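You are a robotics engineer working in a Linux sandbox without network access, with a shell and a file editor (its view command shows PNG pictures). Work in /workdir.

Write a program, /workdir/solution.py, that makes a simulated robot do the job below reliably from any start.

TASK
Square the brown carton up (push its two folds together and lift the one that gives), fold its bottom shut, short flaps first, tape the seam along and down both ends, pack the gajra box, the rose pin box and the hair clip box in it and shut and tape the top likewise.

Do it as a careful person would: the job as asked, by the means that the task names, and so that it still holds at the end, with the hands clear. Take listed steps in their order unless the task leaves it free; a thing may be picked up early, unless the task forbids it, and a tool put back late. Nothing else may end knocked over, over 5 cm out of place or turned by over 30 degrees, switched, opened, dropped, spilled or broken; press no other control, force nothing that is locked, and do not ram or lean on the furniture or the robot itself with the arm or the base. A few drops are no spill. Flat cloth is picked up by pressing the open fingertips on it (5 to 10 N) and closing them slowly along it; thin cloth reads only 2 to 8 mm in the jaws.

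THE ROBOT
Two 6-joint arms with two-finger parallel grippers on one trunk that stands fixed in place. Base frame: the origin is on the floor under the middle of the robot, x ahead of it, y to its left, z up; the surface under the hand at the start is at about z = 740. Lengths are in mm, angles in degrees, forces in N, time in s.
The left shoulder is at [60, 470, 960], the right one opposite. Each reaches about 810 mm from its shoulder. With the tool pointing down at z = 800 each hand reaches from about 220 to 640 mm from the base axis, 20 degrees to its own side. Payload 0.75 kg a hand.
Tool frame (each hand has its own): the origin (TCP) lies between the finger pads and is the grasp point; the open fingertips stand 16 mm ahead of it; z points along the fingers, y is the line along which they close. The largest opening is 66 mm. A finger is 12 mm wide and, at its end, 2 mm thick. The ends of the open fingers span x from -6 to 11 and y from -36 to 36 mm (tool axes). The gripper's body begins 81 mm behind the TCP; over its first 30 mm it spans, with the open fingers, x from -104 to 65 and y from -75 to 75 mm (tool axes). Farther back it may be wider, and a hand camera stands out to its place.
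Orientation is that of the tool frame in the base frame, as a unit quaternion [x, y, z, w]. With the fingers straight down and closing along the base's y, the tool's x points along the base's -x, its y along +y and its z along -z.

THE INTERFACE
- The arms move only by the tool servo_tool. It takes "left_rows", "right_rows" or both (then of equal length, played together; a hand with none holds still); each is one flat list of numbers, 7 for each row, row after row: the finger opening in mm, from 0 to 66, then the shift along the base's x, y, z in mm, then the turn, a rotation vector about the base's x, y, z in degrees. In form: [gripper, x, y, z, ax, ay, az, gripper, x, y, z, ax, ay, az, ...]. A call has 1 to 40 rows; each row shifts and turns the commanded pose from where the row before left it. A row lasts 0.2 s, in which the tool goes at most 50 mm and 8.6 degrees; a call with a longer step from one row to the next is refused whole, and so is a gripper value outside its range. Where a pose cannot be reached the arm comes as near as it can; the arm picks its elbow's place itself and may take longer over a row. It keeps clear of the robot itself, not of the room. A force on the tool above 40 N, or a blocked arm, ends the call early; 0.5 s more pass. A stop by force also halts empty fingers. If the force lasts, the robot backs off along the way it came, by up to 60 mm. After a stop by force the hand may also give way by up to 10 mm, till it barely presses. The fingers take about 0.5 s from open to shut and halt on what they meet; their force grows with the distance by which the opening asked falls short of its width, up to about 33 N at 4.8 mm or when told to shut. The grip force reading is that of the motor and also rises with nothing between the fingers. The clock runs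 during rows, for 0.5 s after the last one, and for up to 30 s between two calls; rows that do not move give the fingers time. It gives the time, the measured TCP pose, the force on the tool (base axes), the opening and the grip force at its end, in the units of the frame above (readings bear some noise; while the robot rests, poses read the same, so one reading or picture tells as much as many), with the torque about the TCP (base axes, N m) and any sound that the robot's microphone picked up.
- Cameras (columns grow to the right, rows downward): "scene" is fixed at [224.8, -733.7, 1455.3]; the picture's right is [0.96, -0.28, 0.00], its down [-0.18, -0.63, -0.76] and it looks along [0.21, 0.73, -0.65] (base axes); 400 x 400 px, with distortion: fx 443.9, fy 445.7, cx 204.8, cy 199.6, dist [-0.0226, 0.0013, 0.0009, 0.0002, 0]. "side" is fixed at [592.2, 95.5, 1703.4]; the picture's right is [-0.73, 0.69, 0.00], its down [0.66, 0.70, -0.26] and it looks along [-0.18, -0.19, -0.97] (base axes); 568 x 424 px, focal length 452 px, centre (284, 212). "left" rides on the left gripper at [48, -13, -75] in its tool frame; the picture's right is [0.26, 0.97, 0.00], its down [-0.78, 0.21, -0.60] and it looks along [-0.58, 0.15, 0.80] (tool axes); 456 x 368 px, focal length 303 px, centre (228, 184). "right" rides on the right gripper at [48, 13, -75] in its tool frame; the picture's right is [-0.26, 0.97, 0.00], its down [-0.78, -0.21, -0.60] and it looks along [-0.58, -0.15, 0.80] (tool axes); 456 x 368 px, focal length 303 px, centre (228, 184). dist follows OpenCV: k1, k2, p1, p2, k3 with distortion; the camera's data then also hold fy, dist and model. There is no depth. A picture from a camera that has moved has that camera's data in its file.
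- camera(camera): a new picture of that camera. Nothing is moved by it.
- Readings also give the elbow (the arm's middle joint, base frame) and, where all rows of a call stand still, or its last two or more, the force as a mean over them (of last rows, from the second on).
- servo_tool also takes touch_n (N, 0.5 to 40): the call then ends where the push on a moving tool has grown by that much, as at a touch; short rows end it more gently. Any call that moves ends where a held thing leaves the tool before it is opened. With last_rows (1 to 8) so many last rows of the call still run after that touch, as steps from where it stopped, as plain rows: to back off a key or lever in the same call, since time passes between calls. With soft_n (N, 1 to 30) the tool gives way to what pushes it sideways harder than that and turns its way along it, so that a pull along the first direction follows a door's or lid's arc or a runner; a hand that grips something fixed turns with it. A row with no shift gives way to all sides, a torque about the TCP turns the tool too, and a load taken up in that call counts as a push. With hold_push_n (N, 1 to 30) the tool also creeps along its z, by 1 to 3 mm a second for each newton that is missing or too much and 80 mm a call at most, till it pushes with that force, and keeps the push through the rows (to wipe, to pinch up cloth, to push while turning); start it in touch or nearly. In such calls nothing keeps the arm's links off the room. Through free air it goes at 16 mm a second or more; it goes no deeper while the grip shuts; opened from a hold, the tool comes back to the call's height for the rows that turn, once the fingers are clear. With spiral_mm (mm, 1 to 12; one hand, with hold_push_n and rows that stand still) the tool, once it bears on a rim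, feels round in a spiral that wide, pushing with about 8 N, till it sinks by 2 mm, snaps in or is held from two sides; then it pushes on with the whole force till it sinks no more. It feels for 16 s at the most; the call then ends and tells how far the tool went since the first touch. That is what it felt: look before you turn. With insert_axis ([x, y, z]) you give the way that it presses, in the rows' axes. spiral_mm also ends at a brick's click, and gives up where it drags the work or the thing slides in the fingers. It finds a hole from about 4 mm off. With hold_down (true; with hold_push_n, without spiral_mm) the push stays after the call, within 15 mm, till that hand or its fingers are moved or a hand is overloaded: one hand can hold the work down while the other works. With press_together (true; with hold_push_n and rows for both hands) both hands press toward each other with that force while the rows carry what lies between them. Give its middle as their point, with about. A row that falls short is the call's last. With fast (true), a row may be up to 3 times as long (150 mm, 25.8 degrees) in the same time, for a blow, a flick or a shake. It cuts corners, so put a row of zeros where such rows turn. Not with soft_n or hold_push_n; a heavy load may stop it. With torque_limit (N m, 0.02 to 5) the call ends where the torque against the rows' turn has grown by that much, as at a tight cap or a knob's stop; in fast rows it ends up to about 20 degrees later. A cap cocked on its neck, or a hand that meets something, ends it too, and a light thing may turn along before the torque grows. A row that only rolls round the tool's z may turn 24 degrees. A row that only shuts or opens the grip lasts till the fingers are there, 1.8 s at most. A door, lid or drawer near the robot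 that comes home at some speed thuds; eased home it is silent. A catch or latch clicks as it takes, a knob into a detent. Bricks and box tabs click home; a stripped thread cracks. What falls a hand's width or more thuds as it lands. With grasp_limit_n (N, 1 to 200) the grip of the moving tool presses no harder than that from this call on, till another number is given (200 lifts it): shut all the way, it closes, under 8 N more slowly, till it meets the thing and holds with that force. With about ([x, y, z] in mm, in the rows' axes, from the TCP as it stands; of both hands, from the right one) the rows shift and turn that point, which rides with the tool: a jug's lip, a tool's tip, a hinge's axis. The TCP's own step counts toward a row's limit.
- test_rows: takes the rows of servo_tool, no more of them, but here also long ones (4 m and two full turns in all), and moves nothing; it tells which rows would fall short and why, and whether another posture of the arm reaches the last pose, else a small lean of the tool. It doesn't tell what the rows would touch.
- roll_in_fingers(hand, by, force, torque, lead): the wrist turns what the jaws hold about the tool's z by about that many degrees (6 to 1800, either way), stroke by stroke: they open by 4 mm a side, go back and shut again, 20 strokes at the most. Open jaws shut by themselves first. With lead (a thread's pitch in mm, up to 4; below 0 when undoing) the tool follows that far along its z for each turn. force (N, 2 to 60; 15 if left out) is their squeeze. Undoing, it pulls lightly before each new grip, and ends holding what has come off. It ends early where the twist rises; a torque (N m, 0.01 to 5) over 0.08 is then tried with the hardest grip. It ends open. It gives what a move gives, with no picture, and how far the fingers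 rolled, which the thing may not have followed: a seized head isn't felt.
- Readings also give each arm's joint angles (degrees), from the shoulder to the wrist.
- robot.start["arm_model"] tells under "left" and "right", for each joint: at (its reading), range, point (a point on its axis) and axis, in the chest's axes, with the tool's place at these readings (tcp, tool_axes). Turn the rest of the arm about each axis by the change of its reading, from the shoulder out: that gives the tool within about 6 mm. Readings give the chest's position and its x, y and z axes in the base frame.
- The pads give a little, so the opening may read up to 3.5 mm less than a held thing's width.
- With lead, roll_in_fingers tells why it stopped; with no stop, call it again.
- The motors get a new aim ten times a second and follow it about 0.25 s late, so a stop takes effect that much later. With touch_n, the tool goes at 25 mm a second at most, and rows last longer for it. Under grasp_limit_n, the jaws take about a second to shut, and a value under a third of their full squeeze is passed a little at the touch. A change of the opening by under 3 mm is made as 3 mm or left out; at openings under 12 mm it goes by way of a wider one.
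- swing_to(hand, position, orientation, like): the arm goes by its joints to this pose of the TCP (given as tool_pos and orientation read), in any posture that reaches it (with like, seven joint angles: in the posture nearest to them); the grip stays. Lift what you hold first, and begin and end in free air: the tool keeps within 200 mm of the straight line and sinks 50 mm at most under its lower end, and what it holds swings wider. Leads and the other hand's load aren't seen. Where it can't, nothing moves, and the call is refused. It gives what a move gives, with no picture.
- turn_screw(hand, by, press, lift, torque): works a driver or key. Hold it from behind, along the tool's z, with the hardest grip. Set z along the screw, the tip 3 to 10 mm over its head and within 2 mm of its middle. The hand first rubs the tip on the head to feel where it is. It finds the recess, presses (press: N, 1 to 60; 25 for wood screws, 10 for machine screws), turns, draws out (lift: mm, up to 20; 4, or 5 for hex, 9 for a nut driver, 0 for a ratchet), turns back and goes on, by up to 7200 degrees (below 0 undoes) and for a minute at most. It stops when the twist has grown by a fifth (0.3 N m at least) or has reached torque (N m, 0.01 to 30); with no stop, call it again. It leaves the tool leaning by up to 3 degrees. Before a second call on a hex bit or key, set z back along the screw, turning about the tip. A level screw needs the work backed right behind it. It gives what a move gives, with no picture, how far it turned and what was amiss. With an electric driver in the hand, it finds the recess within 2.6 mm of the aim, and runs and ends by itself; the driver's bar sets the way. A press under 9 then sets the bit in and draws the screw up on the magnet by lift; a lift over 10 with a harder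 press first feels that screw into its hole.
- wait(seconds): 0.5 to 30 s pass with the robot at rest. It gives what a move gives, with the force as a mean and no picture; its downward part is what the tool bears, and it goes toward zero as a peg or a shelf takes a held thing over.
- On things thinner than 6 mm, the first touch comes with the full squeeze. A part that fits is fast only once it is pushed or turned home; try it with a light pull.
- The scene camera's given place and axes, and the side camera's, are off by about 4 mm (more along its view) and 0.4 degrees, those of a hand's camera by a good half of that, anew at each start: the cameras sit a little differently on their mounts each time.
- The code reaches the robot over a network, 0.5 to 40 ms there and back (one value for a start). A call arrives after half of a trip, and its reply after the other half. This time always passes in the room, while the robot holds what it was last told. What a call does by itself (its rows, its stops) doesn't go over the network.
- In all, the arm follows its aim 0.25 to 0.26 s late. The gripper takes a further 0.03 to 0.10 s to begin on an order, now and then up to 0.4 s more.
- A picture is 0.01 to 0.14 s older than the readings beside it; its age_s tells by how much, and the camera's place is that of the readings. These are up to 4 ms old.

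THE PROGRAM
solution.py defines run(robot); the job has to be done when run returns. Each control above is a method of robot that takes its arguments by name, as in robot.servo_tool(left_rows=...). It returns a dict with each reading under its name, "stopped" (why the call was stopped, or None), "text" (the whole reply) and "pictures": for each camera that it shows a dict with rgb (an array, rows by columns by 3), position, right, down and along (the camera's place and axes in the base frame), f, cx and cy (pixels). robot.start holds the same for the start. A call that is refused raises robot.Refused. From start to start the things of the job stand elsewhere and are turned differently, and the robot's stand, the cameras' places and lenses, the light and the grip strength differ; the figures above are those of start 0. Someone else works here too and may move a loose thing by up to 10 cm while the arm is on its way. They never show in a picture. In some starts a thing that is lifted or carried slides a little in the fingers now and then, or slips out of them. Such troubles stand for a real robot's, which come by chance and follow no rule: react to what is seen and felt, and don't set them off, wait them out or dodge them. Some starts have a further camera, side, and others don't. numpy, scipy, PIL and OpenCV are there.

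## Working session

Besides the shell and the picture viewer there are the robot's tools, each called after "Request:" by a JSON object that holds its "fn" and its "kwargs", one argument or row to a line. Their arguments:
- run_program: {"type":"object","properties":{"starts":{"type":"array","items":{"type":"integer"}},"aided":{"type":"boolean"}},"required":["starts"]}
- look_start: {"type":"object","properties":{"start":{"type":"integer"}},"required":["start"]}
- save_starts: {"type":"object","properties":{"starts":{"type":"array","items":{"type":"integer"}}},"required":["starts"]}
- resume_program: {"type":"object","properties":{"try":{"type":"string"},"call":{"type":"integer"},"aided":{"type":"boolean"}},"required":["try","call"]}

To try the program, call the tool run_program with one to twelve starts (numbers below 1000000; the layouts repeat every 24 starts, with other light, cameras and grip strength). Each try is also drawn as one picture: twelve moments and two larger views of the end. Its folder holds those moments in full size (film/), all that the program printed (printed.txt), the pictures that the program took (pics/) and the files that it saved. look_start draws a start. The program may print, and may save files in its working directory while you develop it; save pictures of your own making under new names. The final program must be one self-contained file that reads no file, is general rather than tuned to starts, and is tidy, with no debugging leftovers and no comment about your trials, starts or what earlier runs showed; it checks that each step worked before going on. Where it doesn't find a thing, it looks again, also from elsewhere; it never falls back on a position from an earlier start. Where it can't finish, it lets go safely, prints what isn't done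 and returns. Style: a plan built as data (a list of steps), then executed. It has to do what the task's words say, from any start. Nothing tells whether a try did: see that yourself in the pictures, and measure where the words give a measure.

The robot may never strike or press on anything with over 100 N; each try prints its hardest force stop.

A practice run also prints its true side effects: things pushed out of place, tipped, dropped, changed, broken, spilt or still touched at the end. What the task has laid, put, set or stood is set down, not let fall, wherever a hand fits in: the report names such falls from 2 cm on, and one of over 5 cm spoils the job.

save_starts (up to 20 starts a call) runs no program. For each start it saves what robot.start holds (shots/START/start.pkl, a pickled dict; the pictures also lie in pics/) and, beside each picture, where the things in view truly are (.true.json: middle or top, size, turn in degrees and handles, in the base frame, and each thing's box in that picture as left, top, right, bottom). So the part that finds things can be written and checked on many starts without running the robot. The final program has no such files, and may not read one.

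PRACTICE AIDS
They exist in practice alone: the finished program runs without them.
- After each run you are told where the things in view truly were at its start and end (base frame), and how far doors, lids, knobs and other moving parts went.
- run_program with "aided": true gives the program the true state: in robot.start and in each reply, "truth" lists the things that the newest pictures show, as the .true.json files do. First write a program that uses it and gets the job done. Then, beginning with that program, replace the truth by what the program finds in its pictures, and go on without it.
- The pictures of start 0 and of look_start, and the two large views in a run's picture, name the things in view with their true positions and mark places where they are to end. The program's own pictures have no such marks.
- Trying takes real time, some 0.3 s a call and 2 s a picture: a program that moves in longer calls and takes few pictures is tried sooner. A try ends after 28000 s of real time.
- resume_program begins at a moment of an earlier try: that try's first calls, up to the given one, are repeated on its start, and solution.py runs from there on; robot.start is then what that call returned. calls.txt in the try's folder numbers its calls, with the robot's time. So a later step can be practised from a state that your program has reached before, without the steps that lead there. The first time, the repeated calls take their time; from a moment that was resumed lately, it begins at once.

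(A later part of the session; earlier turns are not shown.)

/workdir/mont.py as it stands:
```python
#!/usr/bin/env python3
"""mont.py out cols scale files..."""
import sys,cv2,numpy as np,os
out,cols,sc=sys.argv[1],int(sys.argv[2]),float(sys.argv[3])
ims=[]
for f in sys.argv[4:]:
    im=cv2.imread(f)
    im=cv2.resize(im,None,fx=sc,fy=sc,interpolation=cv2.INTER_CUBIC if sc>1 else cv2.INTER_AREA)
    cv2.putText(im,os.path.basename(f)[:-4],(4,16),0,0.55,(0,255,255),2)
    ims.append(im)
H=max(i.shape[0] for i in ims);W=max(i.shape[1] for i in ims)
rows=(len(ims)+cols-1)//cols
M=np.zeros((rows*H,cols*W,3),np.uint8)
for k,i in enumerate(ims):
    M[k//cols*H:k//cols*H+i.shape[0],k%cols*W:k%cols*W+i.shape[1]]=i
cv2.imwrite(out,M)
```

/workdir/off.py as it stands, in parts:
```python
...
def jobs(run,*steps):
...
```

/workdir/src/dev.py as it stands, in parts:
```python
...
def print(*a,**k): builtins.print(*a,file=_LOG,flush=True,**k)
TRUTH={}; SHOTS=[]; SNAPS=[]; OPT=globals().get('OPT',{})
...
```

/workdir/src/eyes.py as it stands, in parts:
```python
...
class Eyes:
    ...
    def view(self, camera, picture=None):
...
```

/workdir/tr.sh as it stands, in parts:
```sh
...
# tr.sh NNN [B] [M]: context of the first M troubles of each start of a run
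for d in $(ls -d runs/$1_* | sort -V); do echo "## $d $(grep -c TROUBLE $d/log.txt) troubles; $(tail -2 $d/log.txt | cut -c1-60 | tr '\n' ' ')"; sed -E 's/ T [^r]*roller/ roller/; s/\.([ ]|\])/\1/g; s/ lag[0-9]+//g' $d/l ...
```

```bash
cd /workdir && for s in 29 25; do echo "## $s"; sed -E 's/ T [^r]*roller/ roller/; s/\.([ ]|\])/\1/g; s/ lag[0-9]+//g; s/ F\[[^]]*\]//g' runs/112_start$s/log.txt | cut -c1-170 | awk '/== 12/{p=1} p' | grep -vE "^== (1[5-9]|2[0-7]) " | head -75; done
```

```text
## 29
== 12 tack_seam  [498|185] L[286 -38 908] e[-2 -2 3] g66 T 368,-60,160 sh90 f90,90,90,90
   HEARD thud
   STOPPED stopped (right hand): the held thing left the tool; the commanded pose is now the measured one
!! TROUBLE ['tack_seam:1795', 'take_gun:1682']
   [535|201] L[286 -40 912] e[-1 -3 6] g66 R[452 -416 1142] e[-1 -2 -14] g0 roller[-92 -510 -123] lean-95 sw26 tw6 rel[60 -54 98] in[ 21 204 -376]
Trying to shut and tape the bottom: the gun has slipped out.
   margin right [ 386 -451 1131] [-11 -16 142 -42 -66  28] -> [-28 -23 154 -54 -79  34] -4
   margin right [ 386 -451 1161] [-28 -23 154 -54 -79  34] -> [-28 -28 150 -56 -74  41] -4
== 10 fetch_gun  [563|215] roller[-58 -498 -137] lean-94 sw31 tw-1 rel[-141 97 3] in[146 157 -250]
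  gun red t 408,-638,133 err -7,0,-2
  gun red t 447,-598,20 err 2,-8,18
== 11 shut_long_flaps  [679|244] T 374,-72,163 sh89 f88,53,88,53
  carton 372,-71,163 sh92 f90,90,90,90 err -2,1,-0 T 374,-72,163 sh89 f88,53,88,53
== 12 tack_seam  [712|257] L[294 -50 908] e[-3 -2 3] g66 T 374,-72,162 sh89 f90,89,90,90
  moved? Gun share 0.75 area 11851 d 2
  nose 34,-6 sw14 374,-72,163 sh89 f90,89,90,90 roller[-66 -32 38] lean14 sw-9 tw2 rel[-0 2 1] in[-200 29 -22]
  nose 6,-0 sw5 374,-72,163 sh89 f90,89,90,90 roller[-72 -4 29] lean14 sw0 tw-1 rel[1 2 0] in[-200 29 -23]
  roll_top -8 0 rips 2 g22
  roll_top -8 18 rips 0 g22
  roll_top -8 -18 rips 3 g22
   HEARD snap
  roll_top -8 36 rips 0 g19
  roll_top -8 -36 rips 0 g19
!! TROUBLE ['tack_seam:1801', 'until_taped:1789']
   [849|324] L[294 -50 908] e[-4 -2 2] g66 R[522 -60 1132] e[0 1 -4] g19 roller[-109 19 25] lean-0 sw-2 tw-0 rel[0 6 0] in[-203 29 -29]
Trying to shut and tape the bottom: the tape does not stick to the seam's far half.
== 10 fetch_gun  [895|340] T 374,-72,163 sh89 f90,90,90,90
== 11 shut_long_flaps  [895|342] T 374,-72,163 sh89 f90,90,90,90
== 12 tack_seam  [924|355] L[291 -49 908] e[-6 -2 2] g66 T 376,-68,163 sh89 f90,90,90,90
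   HEARD thud
   STOPPED stopped (right hand): the held thing left the tool; the commanded pose is now the measured one
!! TROUBLE ['tack_seam:1795', 'take_gun:1682']
   [960|371] L[291 -51 909] e[-6 -3 3] g66 R[452 -416 1142] e[-1 -2 -14] g0 roller[-163 -337 -18] lean-121 sw45 tw50 rel[-17 7 116] in[104 -233 -29]
Trying to shut and tape the bottom: the gun has slipped out.
   margin right [ 386 -451 1131] [-11 -16 142 -42 -66  28] -> [-28 -23 154 -54 -79  34] -4
   margin right [ 386 -451 1161] [-28 -23 154 -54 -79  34] -> [-28 -28 150 -56 -74  41] -4
== 10 fetch_gun  [988|385] roller[-150 -309 -164] lean-92 sw51 tw-51 rel[-67 67 68] in[ 80 306 -109]
  gun red t 559,-718,-74 err 79,-175,-7
   STOPPED stopped in row 5 (right hand): the force on the tool passed its limit at 54 N (the readings are from after the
!! TROUBLE ['fetch_gun:1647', 'hoist_gun:1634', 'must:987']
   [1020|395] R[370 -618 831] e[0 0 0] g26 roller[-86 -538 -228] lean-23 sw-8 tw30 rel[-69 -45 39] in[-169 2 -12]
Trying to shut and tape the bottom: stopped in row 5 (right hand): the force on the tool passed its limit at 54 N (the readings are from after the stop).
== 10 fetch_gun  [1032|402] roller[ 39 -567 -152] lean-40 sw-8 tw-7 rel[66 -55 -16] in[-284 -146 -208]
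  gun red t 483,-732,-34 err 179,-114,-37
   HEARD thud
  gun red t 231,-754,92 err -42,-73,-39
  gun red t 224,-758,80 err -49,-77,-51
  gun red t 223,-758,80 err -50,-77,-51
== 11 shut_long_flaps  [1264|467] roller[ 39 -533 -164] lean-91 sw34 tw-34 rel[-76 54 54] in[80 298 207]
== 12 tack_seam  [1292|480] L[291 -47 908] e[-5 0 2] g66 roller[ 12 -554 -21] lean-113 sw31 tw32 rel[86 -40 69] in[148 -127 -192]
  gun red t 223,-758,80 err -50,-77,-51
!! TROUBLE ['tack_seam:1795', 'take_gun:1675', 'lift_gun:1660']
   [1342|498] L[291 -47 908] e[-5 0 2] g66 R[232 -802 742] e[-1 2 -1] g0 roller[ 10 -560 -16] lean-116 sw29 tw31 rel[71 54 -24] in[-218 73 110]
!! FAILED RuntimeError("the fingers did not get the gun's handle") ['run:2168', 'execute:2006', 'f:2161']
[1342|500] L[291 -47 908] e[-5 0 2] g66 R[232 -802 742] e[-1 2 -1] g0 roller[ 10 -560 -16] lean-116 sw29 tw31 rel[71 54 -24] in[-218 73 110]
real 2627s
## 25
== 12 tack_seam  [514|191] L[289 -1 908] e[-1 -4 3] g65 T 365,-24,160 sh89 f90,89,90,90
  nose 46,8 sw18 365,-24,160 sh89 f90,89,90,90 roller[-64 -45 53] lean16 sw-15 tw4 rel[-1 7 -1] in[-189 36 -21]
  nose 2,-0 sw3 365,-24,160 sh89 f90,89,90,90 roller[-69 -2 31] lean16 sw-1 tw0 rel[-1 8 -0] in[-189 35 -21]
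  roll_top -8 0 rips 5 g22
== 13 tape_seam  [584|226] L[381 33 911] e[-2 0 6] g50 R[557 -68 1146] e[2 -2 2] g22 roller[-146 -7 58] lean-6 sw-3 tw-2 rel[0 10 1] in[-189 35 -22]
   HEARD snap rip
  roll_top -42 0 rips 7 g22
   HEARD snap
   HEARD snap
  roll_wall -1 0 rips 2 g22
   HEARD snap
  roll_wall 1 0 rips 2 g24
== 14 end_taping  [657|266] L[381 33 911] e[-2 0 6] g50 R[355 -1 1153] e[1 -3 -1] g24 roller[31 7 45] lean5 sw3 tw-0 rel[-0 4 10] in[-200 35 -20]
   STOPPED stopped in row 21 (right hand): the held thing left the tool; the commanded pose is now the measured one
!! TROUBLE ['end_taping:1819', 'put_gun:1691', 'glide:992', 'must:987']
   [671|272] L[393 61 963] e[-1 1 -2] g50 R[442 -485 919] e[0 0 0] g0 T 362,-20,158 sh89 f90,90,90,90
Trying to put the tape gun back: stopped in row 21 (right hand): the held thing left the tool.
== 14 end_taping  [691|282] T 362,-20,158 sh89 f90,90,90,90
  close right gajra box None
  close left hair  612,106,281 err 1,8,1
   STOPPED stopped in row 4 (right hand): the held thing left the tool; the commanded pose is now the measured one
  moved? Carton share 0.82 area 73379 d 6
== 28 shut_long_flaps  [1236|503] T 380,-25,162 sh90 f76,0,74,-8
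== 29 tack_seam  [1291|527] L[304 2 839] e[-3 0 -3] g66 T 378,-22,163 sh91 f90,90,90,90
  nose 6,-2 sw4 378,-22,163 sh91 f90,90,90,90 roller[-66 -7 42] lean15 sw-0 tw0 rel[-0 -8 0] in[-188 35 -25]
  nose -2,-1 sw1 378,-22,163 sh91 f90,90,90,90 roller[-67 -3 31] lean16 sw1 tw0 rel[-0 -7 -0] in[-189 35 -25]
  roll_top -8 0 rips 5 g22
== 30 tape_seam  [1359|562] L[393 33 842] e[-3 1 0] g50 R[570 -63 1076] e[4 -3 3] g22 roller[-148 -15 51] lean-5 sw-2 tw-1 rel[-0 -5 1] in[-189 35 -26]
   HEARD snap rip
  roll_top -42 0 rips 7 g22
   HEARD snap
   HEARD snap
  roll_wall -1 0 rips 2 g22
   HEARD snap rip
   HEARD snap
  roll_wall 1 0 rips 2 g24
== 31 end_taping  [1428|600] L[393 33 842] e[-3 2 0] g50 R[363 -32 1082] e[5 -2 -2] g24 roller[19 1 36] lean7 sw11 tw4 rel[-2 -8 9] in[-200 35 -26]
   HEARD thud
   STOPPED stopped (right hand): the held thing left the tool; the commanded pose is now the measured one
  gun red t 654,-384,84 err 15,2,4
   STOPPED stopped in row 19 (right hand): the force on the tool passed its limit at 51 N (the readings are from after th
!! TROUBLE ['end_taping:1822', 'fetch_gun:1646', 'tip_gun_over:1605', 'must:987']
   [1560|630] R[646 -340 832] e[0 0 0] g0 roller[-390 -133 36] lean-162 sw71 tw54 rel[36 -34 113] in[-94 38 25]
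Trying to put the tape gun back: stopped in row 19 (right hand): the force on the tool passed its limit at 51 N (the readings are from after the stop).
== 31 end_taping  [1572|637] roller[-393 -137 37] lean-164 sw70 tw53 rel[60 -15 66] in[-369 -34 477]
  gun red t 667,-383,82 err 15,0,3
   STOPPED stopped in row 16 (right hand): the force on the tool passed its limit at 54 N (the readings are from after th
!! TROUBLE ['end_taping:1822', 'fetch_gun:1646', 'tip_gun_over:1605', 'must:987']
   [1592|642] R[641 -347 826] e[0 0 0] g0 roller[-392 -138 39] lean-165 sw70 tw54 rel[35 12 89] in[-100 45 26]
Trying to put the tape gun back: stopped in row 16 (right hand): the force on the tool passed its limit at 54 N (the readings are from after the stop).
== 31 end_taping  [1604|649] roller[-392 -135 37] lean-164 sw70 tw53 rel[59 -15 65] in[-370 -35 479]
  gun red t 667,-380,82 err 15,1,3
   STOPPED stopped in row 17 (right hand): the force on the tool passed its limit at 51 N (the readings are from after th
!! TROUBLE ['end_taping:1822', 'fetch_gun:1646', 'tip_gun_over:1605', 'must:987']
   [1624|654] R[644 -343 828] e[0 0 0] g0 roller[-392 -136 39] lean-165 sw70 tw54 rel[35 11 90] in[-97 42 25]
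Trying to put the tape gun back: stopped in row 17 (right hand): the force on the tool passed its limit at 51 N (the readings are from after the stop).
== 31 end_taping  [1637|661] roller[-392 -134 37] lean-163 sw70 tw53 rel[60 -15 65] in[-370 -34 477]
  gun red t 666,-380,82 err 14,0,3
   STOPPED stopped in row 17 (right hand): the force on the tool passed its limit at 49 N (the readings are from after th
!! TROUBLE ['end_taping:1822', 'fetch_gun:1646', 'tip_gun_over:1605', 'must:987']
   [1654|666] R[646 -340 830] e[0 0 0] g0 roller[-391 -135 39] lean-164 sw70 tw55 rel[34 11 90] in[-94 40 24]
!! FAILED RuntimeError('stopped in row 17 (right hand): the force on the tool passed its limit at 49 N (the readings are from after the stop)') ['run:2168', 'execute:2006
[1654|668] R[646 -340 830] e[0 0 0] g0 roller[-391 -135 39] lean-164 sw70 tw55 rel[34 11 90] in[-94 40 24]
real 2359s
```

```bash
cd /workdir; cat src/eyes.py
```

```text
# ---------------------------------------------------------------- seeing

# hue of (log R/G, log G/B), how far it may stray either way, and the least saturation
COLOURS = {"carton": (56, 15, 0.22), "gajra box": (-25, 17, 0.2), "hair clip box": (84, 13, 0.35),
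           "rose pin box": (152, 30, 0.16), "red": (5, 13, 0.5), "tape": (56, 16, 0.5)}
POSE = ("x", "y", "yaw")
PLATE = np.array([quad(vec(x, y, 830), X * 60, Y * 100) for x in (112, -8) for y in range(-600, 601, 200)])


class View:
    """A picture with its camera."""

    def __init__(self, camera, picture, q=None):
        self.camera, self.lens, self.q = camera, picture, q
        self.place(np.zeros(6))
        self.log = np.log(cv2.GaussianBlur(picture["rgb"].astype(np.float32), (0, 0), 0.6) + 6)
        self.clear = np.ones(self.log.shape[:2], np.float32)
        self.white, self.doubt = np.zeros(3, np.float32), {}

    def place(self, mount, zero=None):
        """Corrects the camera's pose by a shift and a turn on its mount, and by its arm's zero errors."""
        axes = vec(*(self.lens[key] for key in ("right", "down", "along")))
        self.origin, self.axes = self.lens["position"] + mount[:3] @ axes, rmat(mount[3:]) @ axes
        if zero is not None:
            (read, A), (true, B) = (chain(self.camera, q)[:2] for q in (self.q, self.q + zero))
            self.origin, self.axes = true + B @ A.T @ (self.origin - read), self.axes @ A @ B.T

    def project(self, points):
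        p = (points - self.origin) @ self.axes.T
        p = p[..., :2] / np.maximum(p[..., 2:], 8)
        r2 = np.minimum((p**2).sum(axis=-1, keepdims=True), 1)
        p = p * (1 + self.lens.get("dist", [0])[0] * r2)
        return p * (self.lens["f"], self.lens.get("fy", self.lens["f"])) + (self.lens["cx"] - 0.5, self.lens["cy"] - 0.5)

    def sample(self, image, points):
        pixels = self.project(points).astype(np.float32)
        return cv2.remap(image, pixels[..., 0], pixels[..., 1], cv2.INTER_LINEAR)

    def outline(self, faces, corner=(0, 0), shape=None, zoom=1):
        """The mask of these faces in the picture, or in an enlarged window of it."""
        mask = np.zeros(shape or self.clear.shape, np.uint8)
        for face in np.rint(((self.project(faces) - corner + 0.5) * zoom - 0.5) * 16).astype(np.int32):
            cv2.fillConvexPoly(mask, face, 1, shift=4)
        return mask

    def hide(self, points, radius):
        """Leaves out what balls round these points cover."""
        for pixel, depth in zip(self.project(points), (points - self.origin) @ self.axes[2]):
            if depth > radius:
                cv2.circle(self.clear, tuple(pixel.astype(int).tolist()), int(self.lens["f"] * radius / depth + 1), 0, -1)

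    def hide_arm(self, hand, q, opening):
        tip, R, places, _ = chain(hand, q)
        for a, b, radius in ((places[0] - Z * 110, places[0], 70), (places[0], places[2], 60),
                             (places[2], places[3], 45), (places[3], tip - R[:, 2] * 110, 42)):
            self.hide(np.linspace(a, b, 10), radius)
        points = tip + hand_points(opening) @ R.T
        self.hide(points[:30], 12)
        self.hide(points[30:], 24)

    def evidence(self, colour):
        """For each pixel, from 1 where it has this colour to -1 where it has not; 0 where it tells nothing."""
        hue, stray, least = COLOURS[colour]
        r, g, b = np.moveaxis(self.log - self.white, 2, 0)
        along, across = (r - g) * cos(hue) + (g - b) * sin(hue), (g - b) * cos(hue) - (r - g) * sin(hue)
        bright = (self.log - self.white).mean(axis=2) * (colour in BOXES)
        least = least * np.clip(1 - 2 * bright, 0.5, 1)
        match = np.minimum((along - least) / (0.5 * least), (along * sin(stray) + 0.03 - np.abs(across)) / 0.05)
        glare = ((self.log.max(axis=2) > np.log(250)) | (bright > 0.3)) & (match < 0)
        known = self.clear * ~glare * ~self.doubt.get(colour, np.False_)
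        return (np.clip(match, -1, 1) * known).astype(np.float32)

    def rim(self, thing, reach):
        """Points on a thing's outline, in its own axes, with the outline's normal and the pixel where its colour ends."""
        corners, evidence = thing.corners(), self.evidence(thing.colour())
        depths, pixels = (corners - self.origin) @ self.axes[2], self.project(corners)
        if depths.min() < 30:
            return []
        hull, found = cv2.convexHull(pixels.astype(np.float32), returnPoints=False)[:, 0], []
        span = int(reach * self.lens["f"] / depths.mean()) + 5
        for i, j in zip(hull, np.roll(hull, -1)):
            count = min(int(np.linalg.norm(pixels[j] - pixels[i]) / 7), 14)
            for point in np.linspace(corners[i], corners[j], 2 * count + 1)[1::2]:
                normal = unit(pixels[j] - pixels[i])[::-1] * (1, -1)
                line = np.float32(self.project(point) + np.arange(-span, span, 0.25)[:, None] * normal)
                values = cv2.remap(evidence, line[None, :, 0], line[None, :, 1], cv2.INTER_LINEAR)[0]
                drop = np.convolve(values, np.arange(-14, 15).clip(-1, 1) / 28, "valid")
                if drop.max() > 0.7:
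                    found.append(((point - thing.at()) @ rot(Z, thing.yaw), normal, line[14 + drop.argmax()]))
        return [np.array(column) for column in zip(*found)]


class Match:
    """Scores poses of a thing by how much of its colours they cover in some views."""

    def __init__(self, views, thing, reach):
        self.windows = []
        for view in views:
            scale = view.lens["f"] / np.linalg.norm(thing.at() - view.origin)
            pixels, size = view.project(thing.corners()), view.clear.shape[::-1]
            low = np.clip(pixels.min(axis=0) - reach * scale, 0, size).astype(int)
            high = np.clip(pixels.max(axis=0) + reach * scale, 0, size).astype(int)
            if (high - low).min() > 3:
                zoom, part = int(np.clip(350 // (high - low).max(), 1, 4)), np.s_[low[1]:high[1], low[0]:high[0]]
                evidence = {colour: cv2.resize(view.evidence(colour)[part], None, fx=zoom, fy=zoom) / (zoom * scale)**2
                            for colour, _ in thing.patches(view.origin) if colour}
                self.windows.append((view, low, tuple((high - low)[::-1] * zoom), zoom, evidence))

    def score(self, thing, measure=lambda values: values):
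        total = 0.0
        for view, *window, evidence in self.windows:
            hidden = 0
            for colour, faces in thing.patches(view.origin):
                mask = view.outline(faces, *window)
                total += float(measure(evidence[colour][mask > hidden]).sum()) if colour else 0
                hidden = hidden | mask
        return total

    def share(self, thing):
        """The share of the thing's visible area that has its colour, and that area in mm²."""
        area = self.score(thing, np.abs)
        return 0.5 + 0.5 * self.score(thing) / (area + 1), area

    def climb(self, thing, step, least=0.4, keys=POSE, pull=0.1):
        """The best pose nearby; what the views leave open stays as it was."""
        def value(shift):
            moved = replace(thing, **{key: getattr(thing, key) + d for key, d in zip(keys, shift)})
            return self.score(moved) - pull * shift @ shift, moved

        shift = np.zeros(len(keys))
        best, found = value(shift)
        while step >= least:
            before = best
            for move in np.concatenate([np.eye(len(keys)), -np.eye(len(keys))]) * step:
                score, moved = value(shift + move)
                if score > best:
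                    best, found, shift = score, moved, shift + move
            step /= 1 if best > before else 2
        return found


def floor_grid(yaw, along, across, z=TABLE):
    return az(yaw) * along[:, None, None] + az(yaw + 90) * across[None, :, None] + Z * z


class Eyes:
    """Finds the things in the cameras' pictures."""

    def __init__(self, rig):
        self.rig = rig
        self.fixed = [name for name in ("side", "scene") if name in rig.robot.start["pictures"]]
        self.white, self.doubt = {}, {}
        self.mount = {name: np.zeros(6) for name in (*HANDS, *self.fixed)}
        self.first = [self.view(hand, rig.robot.start["pictures"].get(hand)) for hand in HANDS]

    def view(self, camera, picture=None):
        picture = picture or self.rig.robot.camera(camera=camera)["pictures"][camera]
        view = View(camera, picture, self.rig.read_angles(camera) if camera in HANDS else None)
        view.place(self.mount[camera], self.rig.zero.get(camera))
        for hand in HANDS:
            if camera != hand:
                view.hide_arm(hand, self.rig.angles(hand), self.rig.width(hand))
        view.clear[view.outline(PLATE) > 0] = 0
        if camera not in self.white:
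            grid = floor_grid(0, np.arange(260, 620, 6), np.arange(-520, 160, 6))
            colours = view.sample(view.log, grid)[view.sample(view.clear, grid) > 0.9]
            grey = colours[(np.ptp(colours, axis=1) < 0.3) & (colours.mean(axis=1) > np.log(85))]
            self.white[camera] = np.median(grey, axis=0) if len(grey) > 30 else np.full(3, 5, np.float32)
        view.white, view.doubt = self.white[camera], self.doubt.get(camera, {})
        if camera in HANDS:
            brightest, grey = view.log.max(axis=2), np.ptp(view.log - view.white, axis=2) < 0.45
            view.clear[brightest < view.log.mean() - np.where(grey, 0.3, 0.8)] = 0
        return view

    def views(self):
        return [self.view(camera) for camera in self.fixed]

    def steps(self, views, yaw, along, across):
        """For each view, the change of colour in the direction yaw over the table's plane, and where it is known."""
        grid = floor_grid(yaw, along, across)
        for view in views:
            plain = view.clear * (np.ptp(view.log - view.white, axis=2) < 0.35)
            layers = np.dstack([view.log, plain])
            near, far = (np.mean([view.sample(layers, grid + az(yaw) * d * side) for d in (3, 8, 13)], axis=0)
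                         for side in (-1, 1))
            yield (far - near)[..., :3], (near[..., 3] > 0.9) & (far[..., 3] > 0.6)

    def find_leaflet(self, views):
        along, across, found = np.arange(440, 760, 2.0), np.arange(-620, 260, 5.0), []
        for yaw in range(-14, 15, 2):
            rise = sum((np.clip(step.mean(axis=2), -0.1, 0.25) - 0.06) * known
                       for step, known in self.steps(views, yaw, along, across))
            rise = cv2.blur(rise, (84, 3), borderType=cv2.BORDER_CONSTANT)[:, 42:-42]
            i, j = np.unravel_index(rise.argmax(), rise.shape)
            found.append((rise.max(), *(az(yaw) * along[i] + az(yaw + 90) * across[j + 42])[:2], yaw))
        return Leaflet(*max(found)[1:])

    def find_edge(self, views, yaw, along, across, things, faint=0):
        """How far toward yaw the table's top goes or, with only faint edges in sight, how far it can be seen."""
        grid, strength, seen = floor_grid(yaw, along, across), 0, 0
        bare = np.all([block.distance(grid) > 22 for thing in things for block in thing.blocks()], axis=0)
        for step, known in self.steps(views, yaw, along, across):
            step = np.dstack([np.clip(step.mean(axis=2), -0.2, 0.2), 4 * np.clip(np.diff(step, axis=2), -0.05, 0.05)])
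            strength = strength + np.linalg.norm(cv2.blur(step * (known & bare)[..., None], (15, 1)), axis=2).sum(axis=1)
            seen = seen + known.mean(axis=1)
        strength = np.maximum(strength - np.median(strength), 0)
        if strength.max() < faint:
            return along[seen >= 0.2 * seen.max()][-1]
        first = np.argmax(strength > 0.7 * strength.max())
        return along[first + np.argmax(strength[first:first + 5])]

    def search(self, views, things, region, keys=POSE):
        """The best of these shapes anywhere in a region of the table, or None."""
        xs, ys = np.arange(*region[0], 6.0), np.arange(*region[1], 6.0)
        size = things[0].corners()
        grid = floor_grid(0, xs, ys, size[:, 2].mean())
        seen = sum(view.sample(np.maximum(view.evidence(things[0].colour()), 0), grid) for view in views)
        seen = cv2.GaussianBlur(seen, (0, 0), size[:, :2].std(axis=0).mean() / 10)
        i, j = np.unravel_index(seen.argmax(), seen.shape)
        starts = [replace(thing, x=xs[i] + thing.x, y=ys[j] + thing.y) for thing in things]
        match = Match(views, starts[0], 110)
        found = max((match.climb(start, 16, 4, keys, pull=0) for start in starts), key=match.score)
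        found = self.refine(views, found, keys)
        for view in views if len(views) > 1 else ():
            found = found or self.search([view], things, region, keys)
        return found

    def refine(self, views, thing, keys=POSE, step=4):
        """The pose near the given one, or None where the thing is not seen there."""
        match = Match(views, thing, 25 + 6 * step)
        found = match.climb(thing, step, keys=keys)
        share, area = match.share(found)
        return found if share > 0.55 and area > 1200 else None

    def find_gun(self, views, rolls):
        """The gun lying hub up and nose ahead or, failing that, any way round and with any of these rolls."""
        for yaws, sides, region, least in (((-20, 20), (0,), (-690, -280), 0.8), (range(0, 360, 30), rolls, (-760, -230), 0.65),
                                           (range(0, 360, 30), rolls, (-230, 300), 0.75)):
            guesses = [Gun(*-Gun(0, 0, yaw, roll).point(*reddest, 0)[:2], yaw, roll)
                       for yaw, roll, reddest in product(yaws, sides, ((35, 8), (-80, -18)))]
            found = self.search(views, guesses, ((200, 760), region))
            share, area = Match(views, found, 10).share(found) if found else (0, 0)
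            if share > least and area > 4000:
                return found

    def has_moved(self, thing):
        match = Match(self.views(), thing, 100)
        share, area = match.share(thing)
        return area > 1200 and (share < 0.5 or match.climb(thing, 8, 2, pull=2).apart(thing) > 15)

    def out_of_view(self, hand):
        """A resting pose in which the arm hides little of the table."""
        grid, options = floor_grid(0, np.arange(250, 620, 20), np.arange(-600, 250, 20), 780), []
        for waist in (-40, -20, 0, 20):
            q = vec(waist, -22, 112, 0, 90, 0)
            views = [View(camera, self.rig.robot.start["pictures"][camera]) for camera in self.fixed]
            for view in views:
                view.hide_arm(hand, q, 66)
            options.append((sum(view.sample(view.clear, grid).mean() for view in views) - abs(waist - 10) / 4000, waist, q))
        return Way(*chain(hand, max(options)[2])[:2], 66)

    def calibrate(self, views, things):
        """Finds the errors of the arms' joints and of the cameras' mounts from outlines seen from many sides.
        The things' poses, and how far blur moves each one's outline, are found along with them."""
        spread = np.concatenate([(1.3, 0.7, 0.7, 3.5, 2.5, 3)] * 2 + [(1.5, 1.5, 2, 0.2, 0.2, 0.2)] * 2
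                                + [(3, 3, 5, 0.3, 0.3, 0.3)] * len(self.fixed) + [(12, 12, 5, 1)] * len(things))

        def arrange(x):
            zeros, mounts, shifts = np.split(x, (12, len(x) - 4 * len(things)))
            zeros, mounts = dict(zip(HANDS, zeros.reshape(-1, 6))), dict(zip(self.mount, mounts.reshape(-1, 6)))
            for view in views:
                view.place(mounts[view.camera], zeros.get(view.camera))
            return zeros, mounts, [(replace(thing, x=thing.x + dx, y=thing.y + dy, yaw=thing.yaw + turn), blur)
                                   for thing, (dx, dy, turn, blur) in zip(things, shifts.reshape(-1, 4))]

        def misses(x, rims):
            frames, parts = [(thing.at(), rot(Z, -thing.yaw), blur) for thing, blur in arrange(x)[2]], [4 * x / spread]
            for view, i, points, normals, pixels in rims:
                origin, axes, blur = frames[i]
                parts.append(np.sum((view.project(origin + points @ axes) - pixels) * normals, axis=1) + blur)
            return np.concatenate(parts)

        def loss(z):
            """Outlying points count less; the expected spread counts in full."""
            soft = np.where(np.arange(len(z)) < len(spread), 0, z) + 1
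            return np.array([2 * z / (1 + soft**0.5), soft**-0.5, np.where(soft > 1, -0.5 * soft**-1.5, 0)])

        x = np.zeros(len(spread))
        for reach in (45, 20, 10, 5):
            rims = [(view, i, *rim) for i, (thing, _) in enumerate(arrange(x)[2]) for view in views
                    if (rim := view.rim(thing, reach))]
            x = least_squares(misses, x, args=(rims,), loss=loss, f_scale=reach / 4, x_scale=spread, max_nfev=8).x
        zeros, self.mount, _ = arrange(x)
        for hand in HANDS:
            self.rig.set_zero(hand, zeros[hand])

    def learn_background(self, views, carton):
        """Notes what else has the carton's colour."""
        for view in views:
            brown = np.uint8(view.evidence("carton") > 0)
            brown[cv2.dilate(view.outline(carton.faces()), np.ones((9, 9))) > 0] = 0
            self.doubt[view.camera] = {"carton": cv2.dilate(brown, np.ones((3, 3))) > 0}

    def close_look(self, hand, thing):
        """Where a thing is as the hand's own camera sees it; None if it is no longer there."""
        seen = self.refine([self.view(hand)], thing)
        return seen if seen and seen.apart(thing) < 25 else None

    def sight_along(self, carton):
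        """Finds the dark line of the seam in the camera of the left hand, which holds the carton's near end.
        Returns a function that finds the gun's nose in that camera, measured from the seam."""
        empty = self.view("left")
        dark = np.clip(cv2.morphologyEx(empty.log.mean(axis=2), cv2.MORPH_BLACKHAT, np.ones((11, 11))), 0.04, 0.3)
        asides = np.array(list(product(np.arange(-20, 20.1, 0.5), repeat=2)))
        ends = vec(carton.at(95, 0, carton.top()), carton.at(-70, 0, carton.top())) + asides[..., None] * az(carton.yaw + 90)
        score = empty.sample(dark, np.linspace(ends[:, 0], ends[:, 1], 60, axis=1)).mean(axis=1)
        far = asides[np.argmax(score - np.abs(asides).sum(axis=1) / 400), 1]
        doubt = cv2.dilate(np.uint8(empty.evidence("tape") > 0), np.ones((5, 5))) > 0

        def find(nose):
            view = self.view("left")
            change = view.log - empty.log
            sheen = (np.abs(change - np.median(change, axis=(0, 1))).max(axis=2) > 0.3) & (view.evidence("tape") < 0)
            view.origin, view.doubt = view.origin - az(carton.yaw + 90) * far, {"tape": doubt | sheen}
            match = Match([view], nose, 130)
            found = max((match.climb(replace(nose, aside=aside, swing=aside / 3.3), 8, keys=("aside", "z", "swing"))
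                         for aside in range(-75, 76, 25)), key=match.score)
            share, area = match.share(found)
            return found if share > 0.7 and area > 500 else None
        return find
```

```bash
cd /workdir && for s in 29 27; do grep -n -B2 -A3 swing_to runs/112_start$s/calls.txt | cut -c1-220 | head -40; done; ls runs/112_start29
```

```text
195-195 521.7 s servo_tool
196-196 528.1 s servo_tool
197:197 529.7 s swing_to
198-198 531.9 s servo_tool
199-199 533.6 s servo_tool
200-200 535.3 s servo_tool
--
203-203 538.5 s servo_tool
204-204 539.4 s servo_tool
205:205 542.3 s swing_to
206-206 546.5 s servo_tool
207-207 548.0 s servo_tool
208-208 549.7 s servo_tool
--
267-267 743.7 s servo_tool
268-268 750.1 s servo_tool
269:269 751.6 s swing_to
270-270 753.8 s servo_tool
271-271 755.5 s servo_tool
272-272 757.2 s servo_tool
--
325-325 850.6 s servo_tool
326-326 855.4 s servo_tool
327:327 856.9 s swing_to
328-328 858.5 s servo_tool
329-329 864.0 s servo_tool
330-330 869.1 s servo_tool
--
365-365 946.8 s servo_tool
366-366 953.2 s servo_tool
367:367 954.8 s swing_to
368-368 957.0 s servo_tool
369-369 958.7 s servo_tool
370-370 960.4 s servo_tool
--
373-373 963.6 s servo_tool
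374-374 964.5 s servo_tool
375:375 967.4 s swing_to
376-376 971.6 s servo_tool
377-377 973.1 s servo_tool
192-192 529.3 s servo_tool
193-193 533.2 s servo_tool
194:194 534.8 s swing_to
195-195 537.0 s servo_tool
196-196 538.7 s servo_tool
197-197 540.5 s servo_tool
--
257-257 647.5 s servo_tool
258-258 652.2 s servo_tool
259:259 653.7 s swing_to
260-260 655.3 s servo_tool
261-261 662.8 s servo_tool
262-262 665.3 s servo_tool
--
498-498 1236.6 s servo_tool
499-499 1240.4 s servo_tool
500:500 1241.8 s swing_to
501-501 1243.9 s servo_tool
502-502 1245.8 s servo_tool
503-503 1247.6 s servo_tool
--
506-506 1250.7 s servo_tool
507-507 1251.7 s servo_tool
508:508 1254.6 s swing_to
509-509 1257.9 s servo_tool
510-510 1259.2 s servo_tool
511-511 1261.0 s servo_tool
--
553-553 1370.1 s servo_tool
554-554 1373.8 s servo_tool
555:555 1375.5 s swing_to
556-556 1377.7 s servo_tool
557-557 1379.4 s servo_tool
558-558 1381.1 s servo_tool
--
561-561 1384.2 s servo_tool
562-562 1385.1 s servo_tool
563:563 1388.0 s swing_to
564-564 1391.4 s servo_tool
565-565 1392.7 s servo_tool
calls.txt
data.pkl
film
film.png
log.txt
pics
printed.txt
solution.py
```

```bash
cd /workdir && grep -c swing_to runs/1[01]*/calls.txt | grep -v ":0" | tr '\n' ' '; echo; grep -B1 "left the tool" runs/09[5-9]*/log.txt runs/1[01]*/log.txt | grep "left the tool" | cut -c1-90
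```

```text
runs/100_start0/calls.txt:3 runs/101_start0/calls.txt:3 runs/102_start10/calls.txt:2 runs/102_start11/calls.txt:8 runs/102_start15/calls.txt:4 runs/102_start17/calls.txt:4 runs/102_start6/calls.txt:4 runs/102_start7/calls.txt:4 runs/102_start9/calls.txt:7 runs/103_start10/calls.txt:1 runs/107_start9/calls.txt:4 runs/110_start21/calls.txt:8 runs/111_start22/calls.txt:8 runs/112_start24/calls.txt:4 runs/112_start25/calls.txt:4 runs/112_start26/calls.txt:4 runs/112_start27/calls.txt:8 runs/112_start29/calls.txt:6 runs/112_start32/calls.txt:4 runs/112_start33/calls.txt:6 
runs/097_start1/log.txt:   STOPPED stopped in row 19 (right hand): the held thing left the
runs/097_start1/log.txt:Trying to shut and tape the bottom: a move ended early (stopped in
runs/098_start1/log.txt:   STOPPED stopped in row 3 (right hand): the held thing left the 
runs/098_start1/log.txt:!! FAILED RuntimeError('stopped in row 3 (right hand): the held th
runs/099_start14/log.txt:   STOPPED stopped in row 1 (left hand): the held thing left the 
runs/099_start14/log.txt:Trying to square the carton up: stopped in row 1 (left hand): the
runs/102_start10/log.txt:   STOPPED stopped in row 6 (left hand): the held thing left the 
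runs/102_start10/log.txt:   STOPPED stopped in row 32 (right hand): the held thing left th
runs/102_start10/log.txt:Trying to shut and tape the bottom: stopped in row 32 (right hand
runs/102_start15/log.txt:   STOPPED stopped in row 6 (right hand): the held thing left the
runs/102_start15/log.txt:Trying to pack the rose pin box: stopped in row 6 (right hand): t
runs/102_start17/log.txt:   STOPPED stopped in row 14 (right hand): the held thing left th
runs/102_start17/log.txt:Trying to shut and tape the top: stopped in row 14 (right hand): 
runs/102_start17/log.txt:   STOPPED stopped in row 32 (right hand): the held thing left th
runs/102_start17/log.txt:!! FAILED RuntimeError('stopped in row 32 (right hand): the held 
runs/108_start1/log.txt:   STOPPED stopped in row 25 (right hand): the held thing left the
runs/108_start1/log.txt:The right hand did not get clear: stopped in row 25 (right hand): 
runs/108_start17/log.txt:   STOPPED stopped in row 30 (right hand): the held thing left th
runs/108_start17/log.txt:  trouble stopped in row 30 (right hand): the held thing left the
runs/108_start23/log.txt:   STOPPED stopped in row 9 (right hand): the held thing left the
runs/108_start23/log.txt:  trouble stopped in row 9 (right hand): the held thing left the 
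runs/112_start25/log.txt:   STOPPED stopped in row 21 (right hand): the held thing left th
runs/112_start25/log.txt:Trying to put the tape gun back: stopped in row 21 (right hand): 
runs/112_start25/log.txt:   STOPPED stopped in row 4 (right hand): the held thing left the
runs/112_start25/log.txt:   STOPPED stopped (right hand): the held thing left the tool; th
runs/112_start26/log.txt:   STOPPED stopped in row 5 (right hand): the held thing left the
runs/112_start26/log.txt:Trying to put the tape gun back: stopped in row 5 (right hand): t
runs/112_start27/log.txt:   STOPPED stopped (right hand): the held thing left the tool; th
runs/112_start27/log.txt:   STOPPED stopped (right hand): the held thing left the tool; th
runs/112_start29/log.txt:   STOPPED stopped (right hand): the held thing left the tool; th
runs/112_start29/log.txt:   STOPPED stopped (right hand): the held thing left the tool; th
runs/112_start32/log.txt:   STOPPED stopped in row 13 (right hand): the held thing left th
runs/112_start32/log.txt:Trying to put the tape gun back: stopped in row 13 (right hand): 
runs/112_start32/log.txt:   STOPPED stopped (right hand): the held thing left the tool; th
```

```bash
cd /workdir && cat off.py; ls runs/112_start29/pics | tail -60 | tr '\n' ' '; cat t27.py
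```

```text
"""offline replay of a run's pictures: jobs(run,step) yields (job, feed)"""
import pickle,sys,glob,json,zlib,os,builtins
from PIL import Image
exec(''.join(open(f'/workdir/src/{f}.py').read() for f in('head','core','shapes','eyes','moves','job','main')))
_d=open('/workdir/src/dev.py').read(); TRUTH={}
exec(_d[_d.index('def true_carton'):_d.index('def status')]); exec(_d[_d.index('def flat'):_d.index('def run(')])
np.set_printoptions(precision=0,suppress=True,linewidth=200)
class Feed:
    Refused=KeyError
    def __init__(s,d):
        s.SN,s.SH=pickle.load(open(d+'/data.pkl','rb')); fs=sorted((f for f in glob.glob(d+'/pics/*.png')),key=lambda f:int(os.path.basename(f).split('_')[0]))
        cams=[c for _,c,_,_ in s.SH]; names=[f.split('_')[-1][:-4] for f in fs]
        k=[i for i in range(len(fs)) if names[i:i+len(cams)]==cams][-1]; s.fs=fs[k:k+len(cams)]; s.i=0
    def seek(s,n): s.i=[i for i,x in enumerate(s.SH) if x[0]>n][0]
    def camera(s,camera):
        while s.SH[s.i][1]!=camera: s.i+=1
        s.n,_,r,T=s.SH[s.i]; f=s.file=s.fs[s.i]; s.i+=1; s.job.rig.reading=r; TRUTH.clear(); TRUTH.update(T)
        p=json.load(open(f[:-3]+'json')); p['rgb']=np.array(Image.open(f).convert('RGB')); return {'pictures':{camera:p}}
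def jobs(run,*steps):
    for d in sorted(glob.glob(f'/workdir/runs/{run}*'),key=lambda d:(d.split('_start')[0],int(d.split('start')[1]))):
        feed=Feed(d)
        for j,(i,t,n,st) in enumerate(feed.SN):
            if i in steps:
                job=unflat(pickle.loads(zlib.decompress(st))[0]); job.eyes.rig=job.rig; job.rig.robot=feed; feed.job=job
                feed.end=feed.SN[j+1][2] if j+1<len(feed.SN) else 1e9
                try: feed.seek(n)
                except IndexError: continue
                yield f"{d.split('/')[-1].replace('start','')}/{i}",job,feed
483_side.json 483_side.png 484_scene.json 484_scene.png 486_left.json 486_left.png 488_right.json 488_right.png 489_side.json 489_side.png 490_scene.json 490_scene.png 492_left.json 492_left.png 494_right.json 494_right.png 495_side.json 495_side.png 496_scene.json 496_scene.png 502_side.json 502_side.png 503_scene.json 503_scene.png 511_side.json 511_side.png 512_scene.json 512_scene.png 513_side.json 513_side.png 514_scene.json 514_scene.png 515_left.json 515_left.png 516_side.json 516_side.png 517_scene.json 517_scene.png 519_right.json 519_right.png 520_side.json 520_side.png 521_scene.json 521_scene.png 523_right.json 523_right.png 524_side.json 524_side.png 525_scene.json 525_scene.png 528_side.json 528_side.png 529_scene.json 529_scene.png 532_scene.json 532_scene.png 533_side.json 533_side.png 534_scene.json 534_scene.png exec(open('off.py').read())
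for tag,job,feed in jobs('110',8):
    feed.seek(148); v=job.eyes.views(); print(feed.file)
    job.carton=job.seam_spot(); job.gun_home=job.gun; g=job.find_gun(v); print(g,job.leaflet)
    w=gun_grip(g); print(margin('right',[w]),margin('right',[w.shifted(Z*160)]),clearance([w],job.obstacles(g)[1:]))
    def go(h,way,*a): print(way.tip,way.R[:,2].round(2).tolist(),joints(h,way.tip,way.R)); raise SystemExit
    job.go=go; job.hoist_gun(g)
```

```bash
cd /workdir && cat > t28.py <<'EOF'
exec(open('off.py').read())
fs=[]
for run,steps in(('112_start29',(10,)),('112_start25',(31,)),('112_start27',(27,)),('112_start28',(3,))):
  for k,(tag,job,feed) in enumerate(jobs(run,*steps)):
    if k==0 and '28' not in run: continue
    for c in('side','scene'):
        job.eyes.view(c); print(tag,feed.n,feed.file.split('/')[-1],end=' ')
    g=TRUTH.get('red tape gun'); print(g['centre'],g['yaw'],g['tilt'],feed.n-g['n'])
EOF
python3 t28.py
```

```text
112_29/10 216 244_side.png 112_29/10 217 245_scene.png [415.0, -638.0, 767.0] 135.0 176 0
112_29/10 341 375_side.png 112_29/10 342 376_scene.png [474.0, -592.0, 769.0] 2.0 0 0
112_29/10 386 420_side.png 112_29/10 387 421_scene.png [480.0, -543.0, 789.0] 113.0 90 0
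112_29/10 403 437_side.png 112_29/10 404 438_scene.png [304.0, -618.0, 827.0] -177.0 90 0
112_25/31 638 669_side.png 112_25/31 639 670_scene.png [652.0, -383.0, 794.0] 79.0 60 6
112_25/31 650 681_side.png 112_25/31 651 682_scene.png [652.0, -381.0, 794.0] 79.0 60 6
112_25/31 662 693_side.png 112_25/31 663 694_scene.png [652.0, -380.0, 794.0] 79.0 60 6
112_27/27 516 549_side.png 112_27/27 517 550_scene.png [492.0, -470.0, 767.0] 139.0 176 0
112_27/27 574 607_side.png 112_27/27 575 608_scene.png [505.0, -567.0, 789.0] 121.0 90 0
112_27/27 640 673_side.png 112_27/27 641 674_scene.png [670.0, -467.0, 767.0] 121.0 176 9
112_28/3 41 052_side.png 112_28/3 42 054_scene.png [432.0, -499.0, 769.0] 3.0 0 0
112_28/3 83 102_side.png 112_28/3 84 103_scene.png [432.0, -499.0, 769.0] 3.0 0 0
112_28/3 96 115_side.png 112_28/3 97 116_scene.png [432.0, -499.0, 769.0] 3.0 0 0
112_28/3 109 128_side.png 112_28/3 110 129_scene.png [432.0, -499.0, 769.0] 3.0 0 0
```

```bash
cd /workdir && python3 mont.py m.png 2 1.3 runs/112_start29/pics/{420_side,421_scene}.png runs/112_start25/pics/{669_side,670_scene}.png runs/112_start28/pics/{052_side,054_scene}.png
```

```text
(no output)
```

View /workdir/m.png

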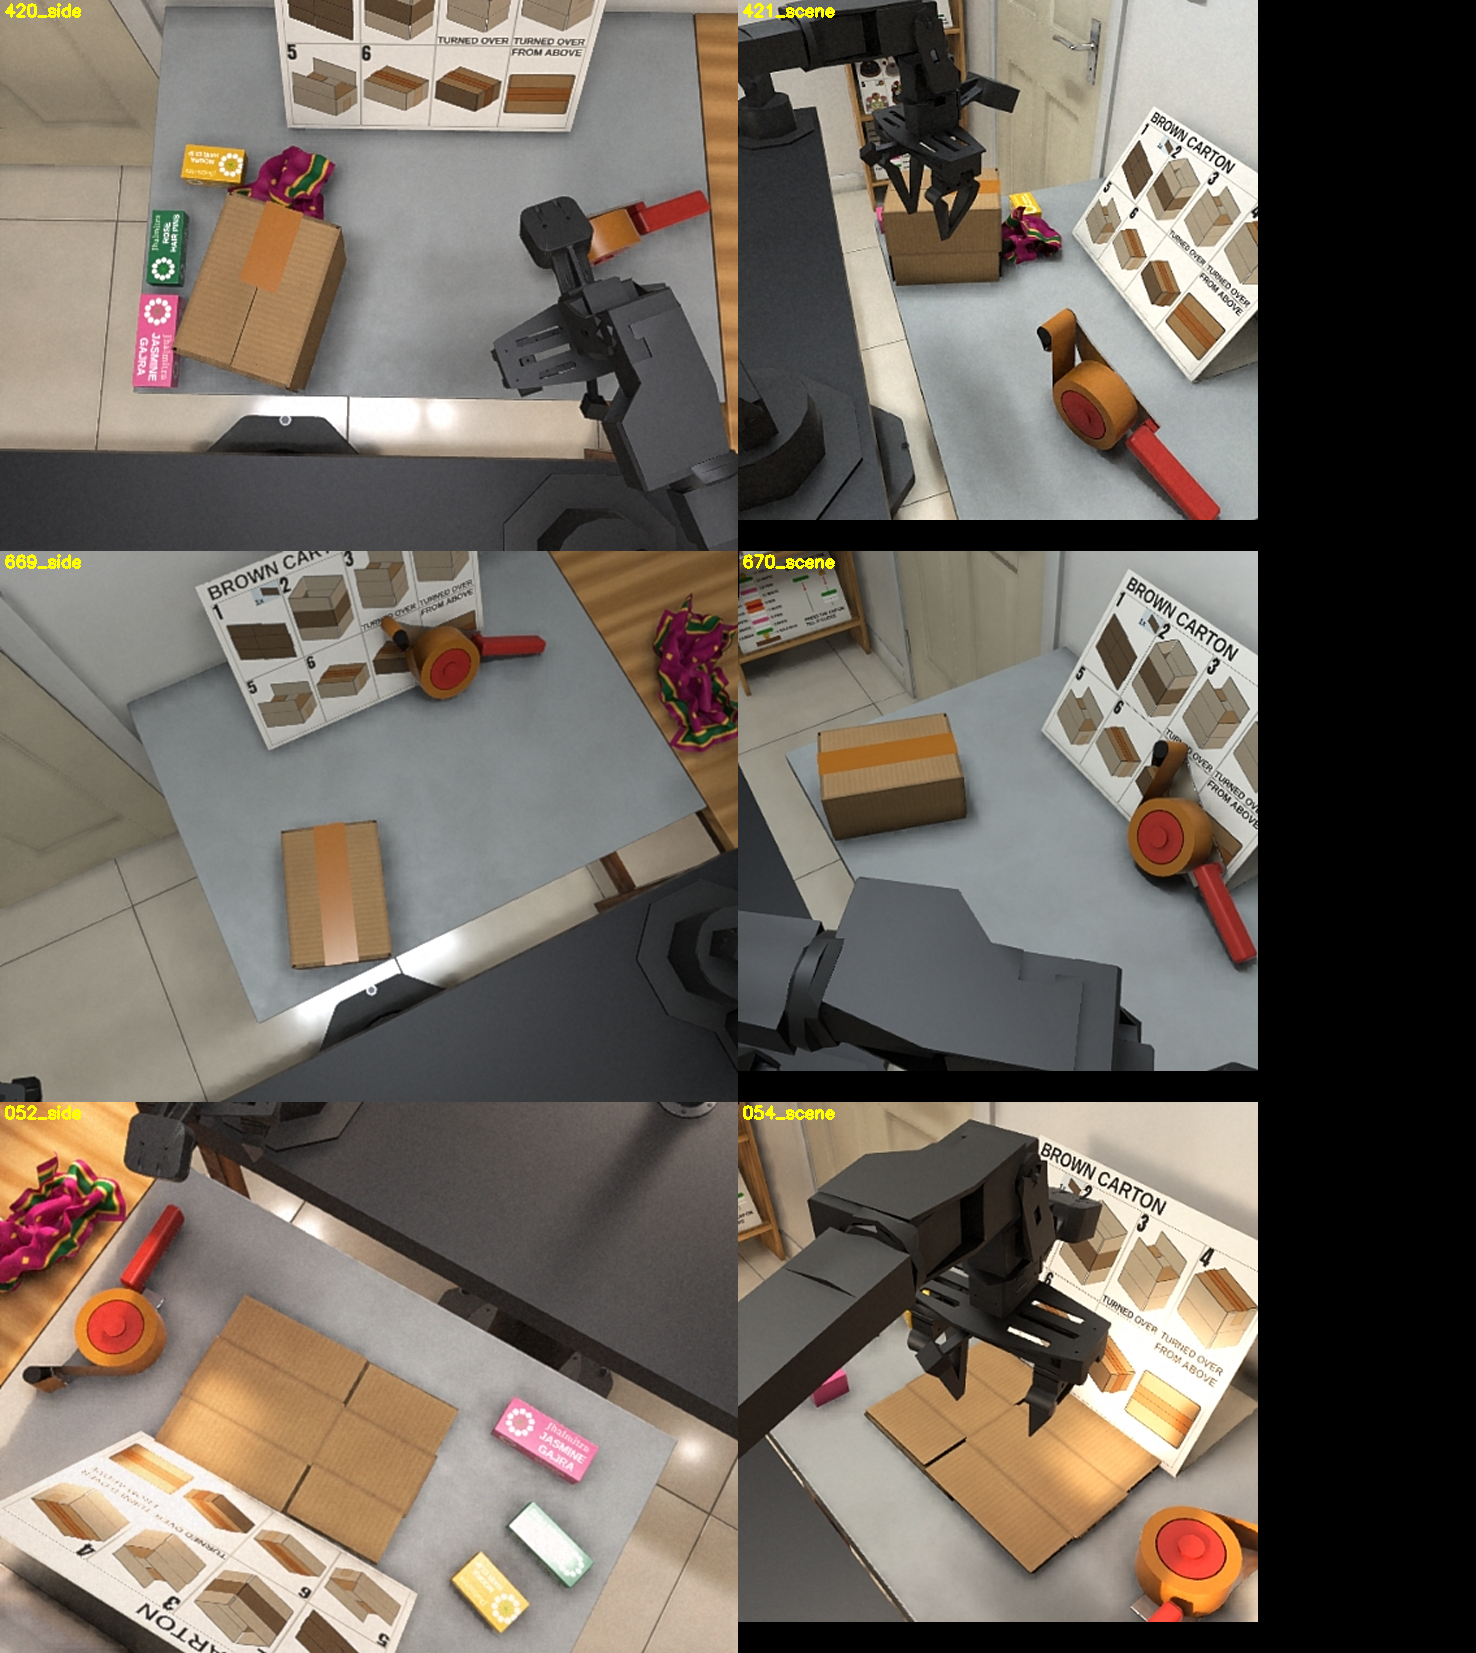

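```bash
cd /workdir && ls runs/112_start29/pics/*.png | sed 's/.*\///' | awk -F_ '$1>225 && $1<345' | tr '\n' ' '; python3 mont.py m.png 3 0.9 $(ls runs/112_start29/pics/*_side.png | awk -F/ '{split($4,a,"_"); if(a[1]>240 && a[1]<300) print}')
```

```text
229_scene.png 244_side.png 245_scene.png 248_left.png 250_right.png 251_side.png 252_scene.png 254_left.png 256_right.png 257_side.png 258_scene.png 274_side.png 275_scene.png 276_side.png 277_scene.png 285_side.png 286_scene.png 287_side.png 288_scene.png 289_left.png 290_side.png 291_scene.png 294_side.png 295_scene.png 306_left.png 308_left.png 
```

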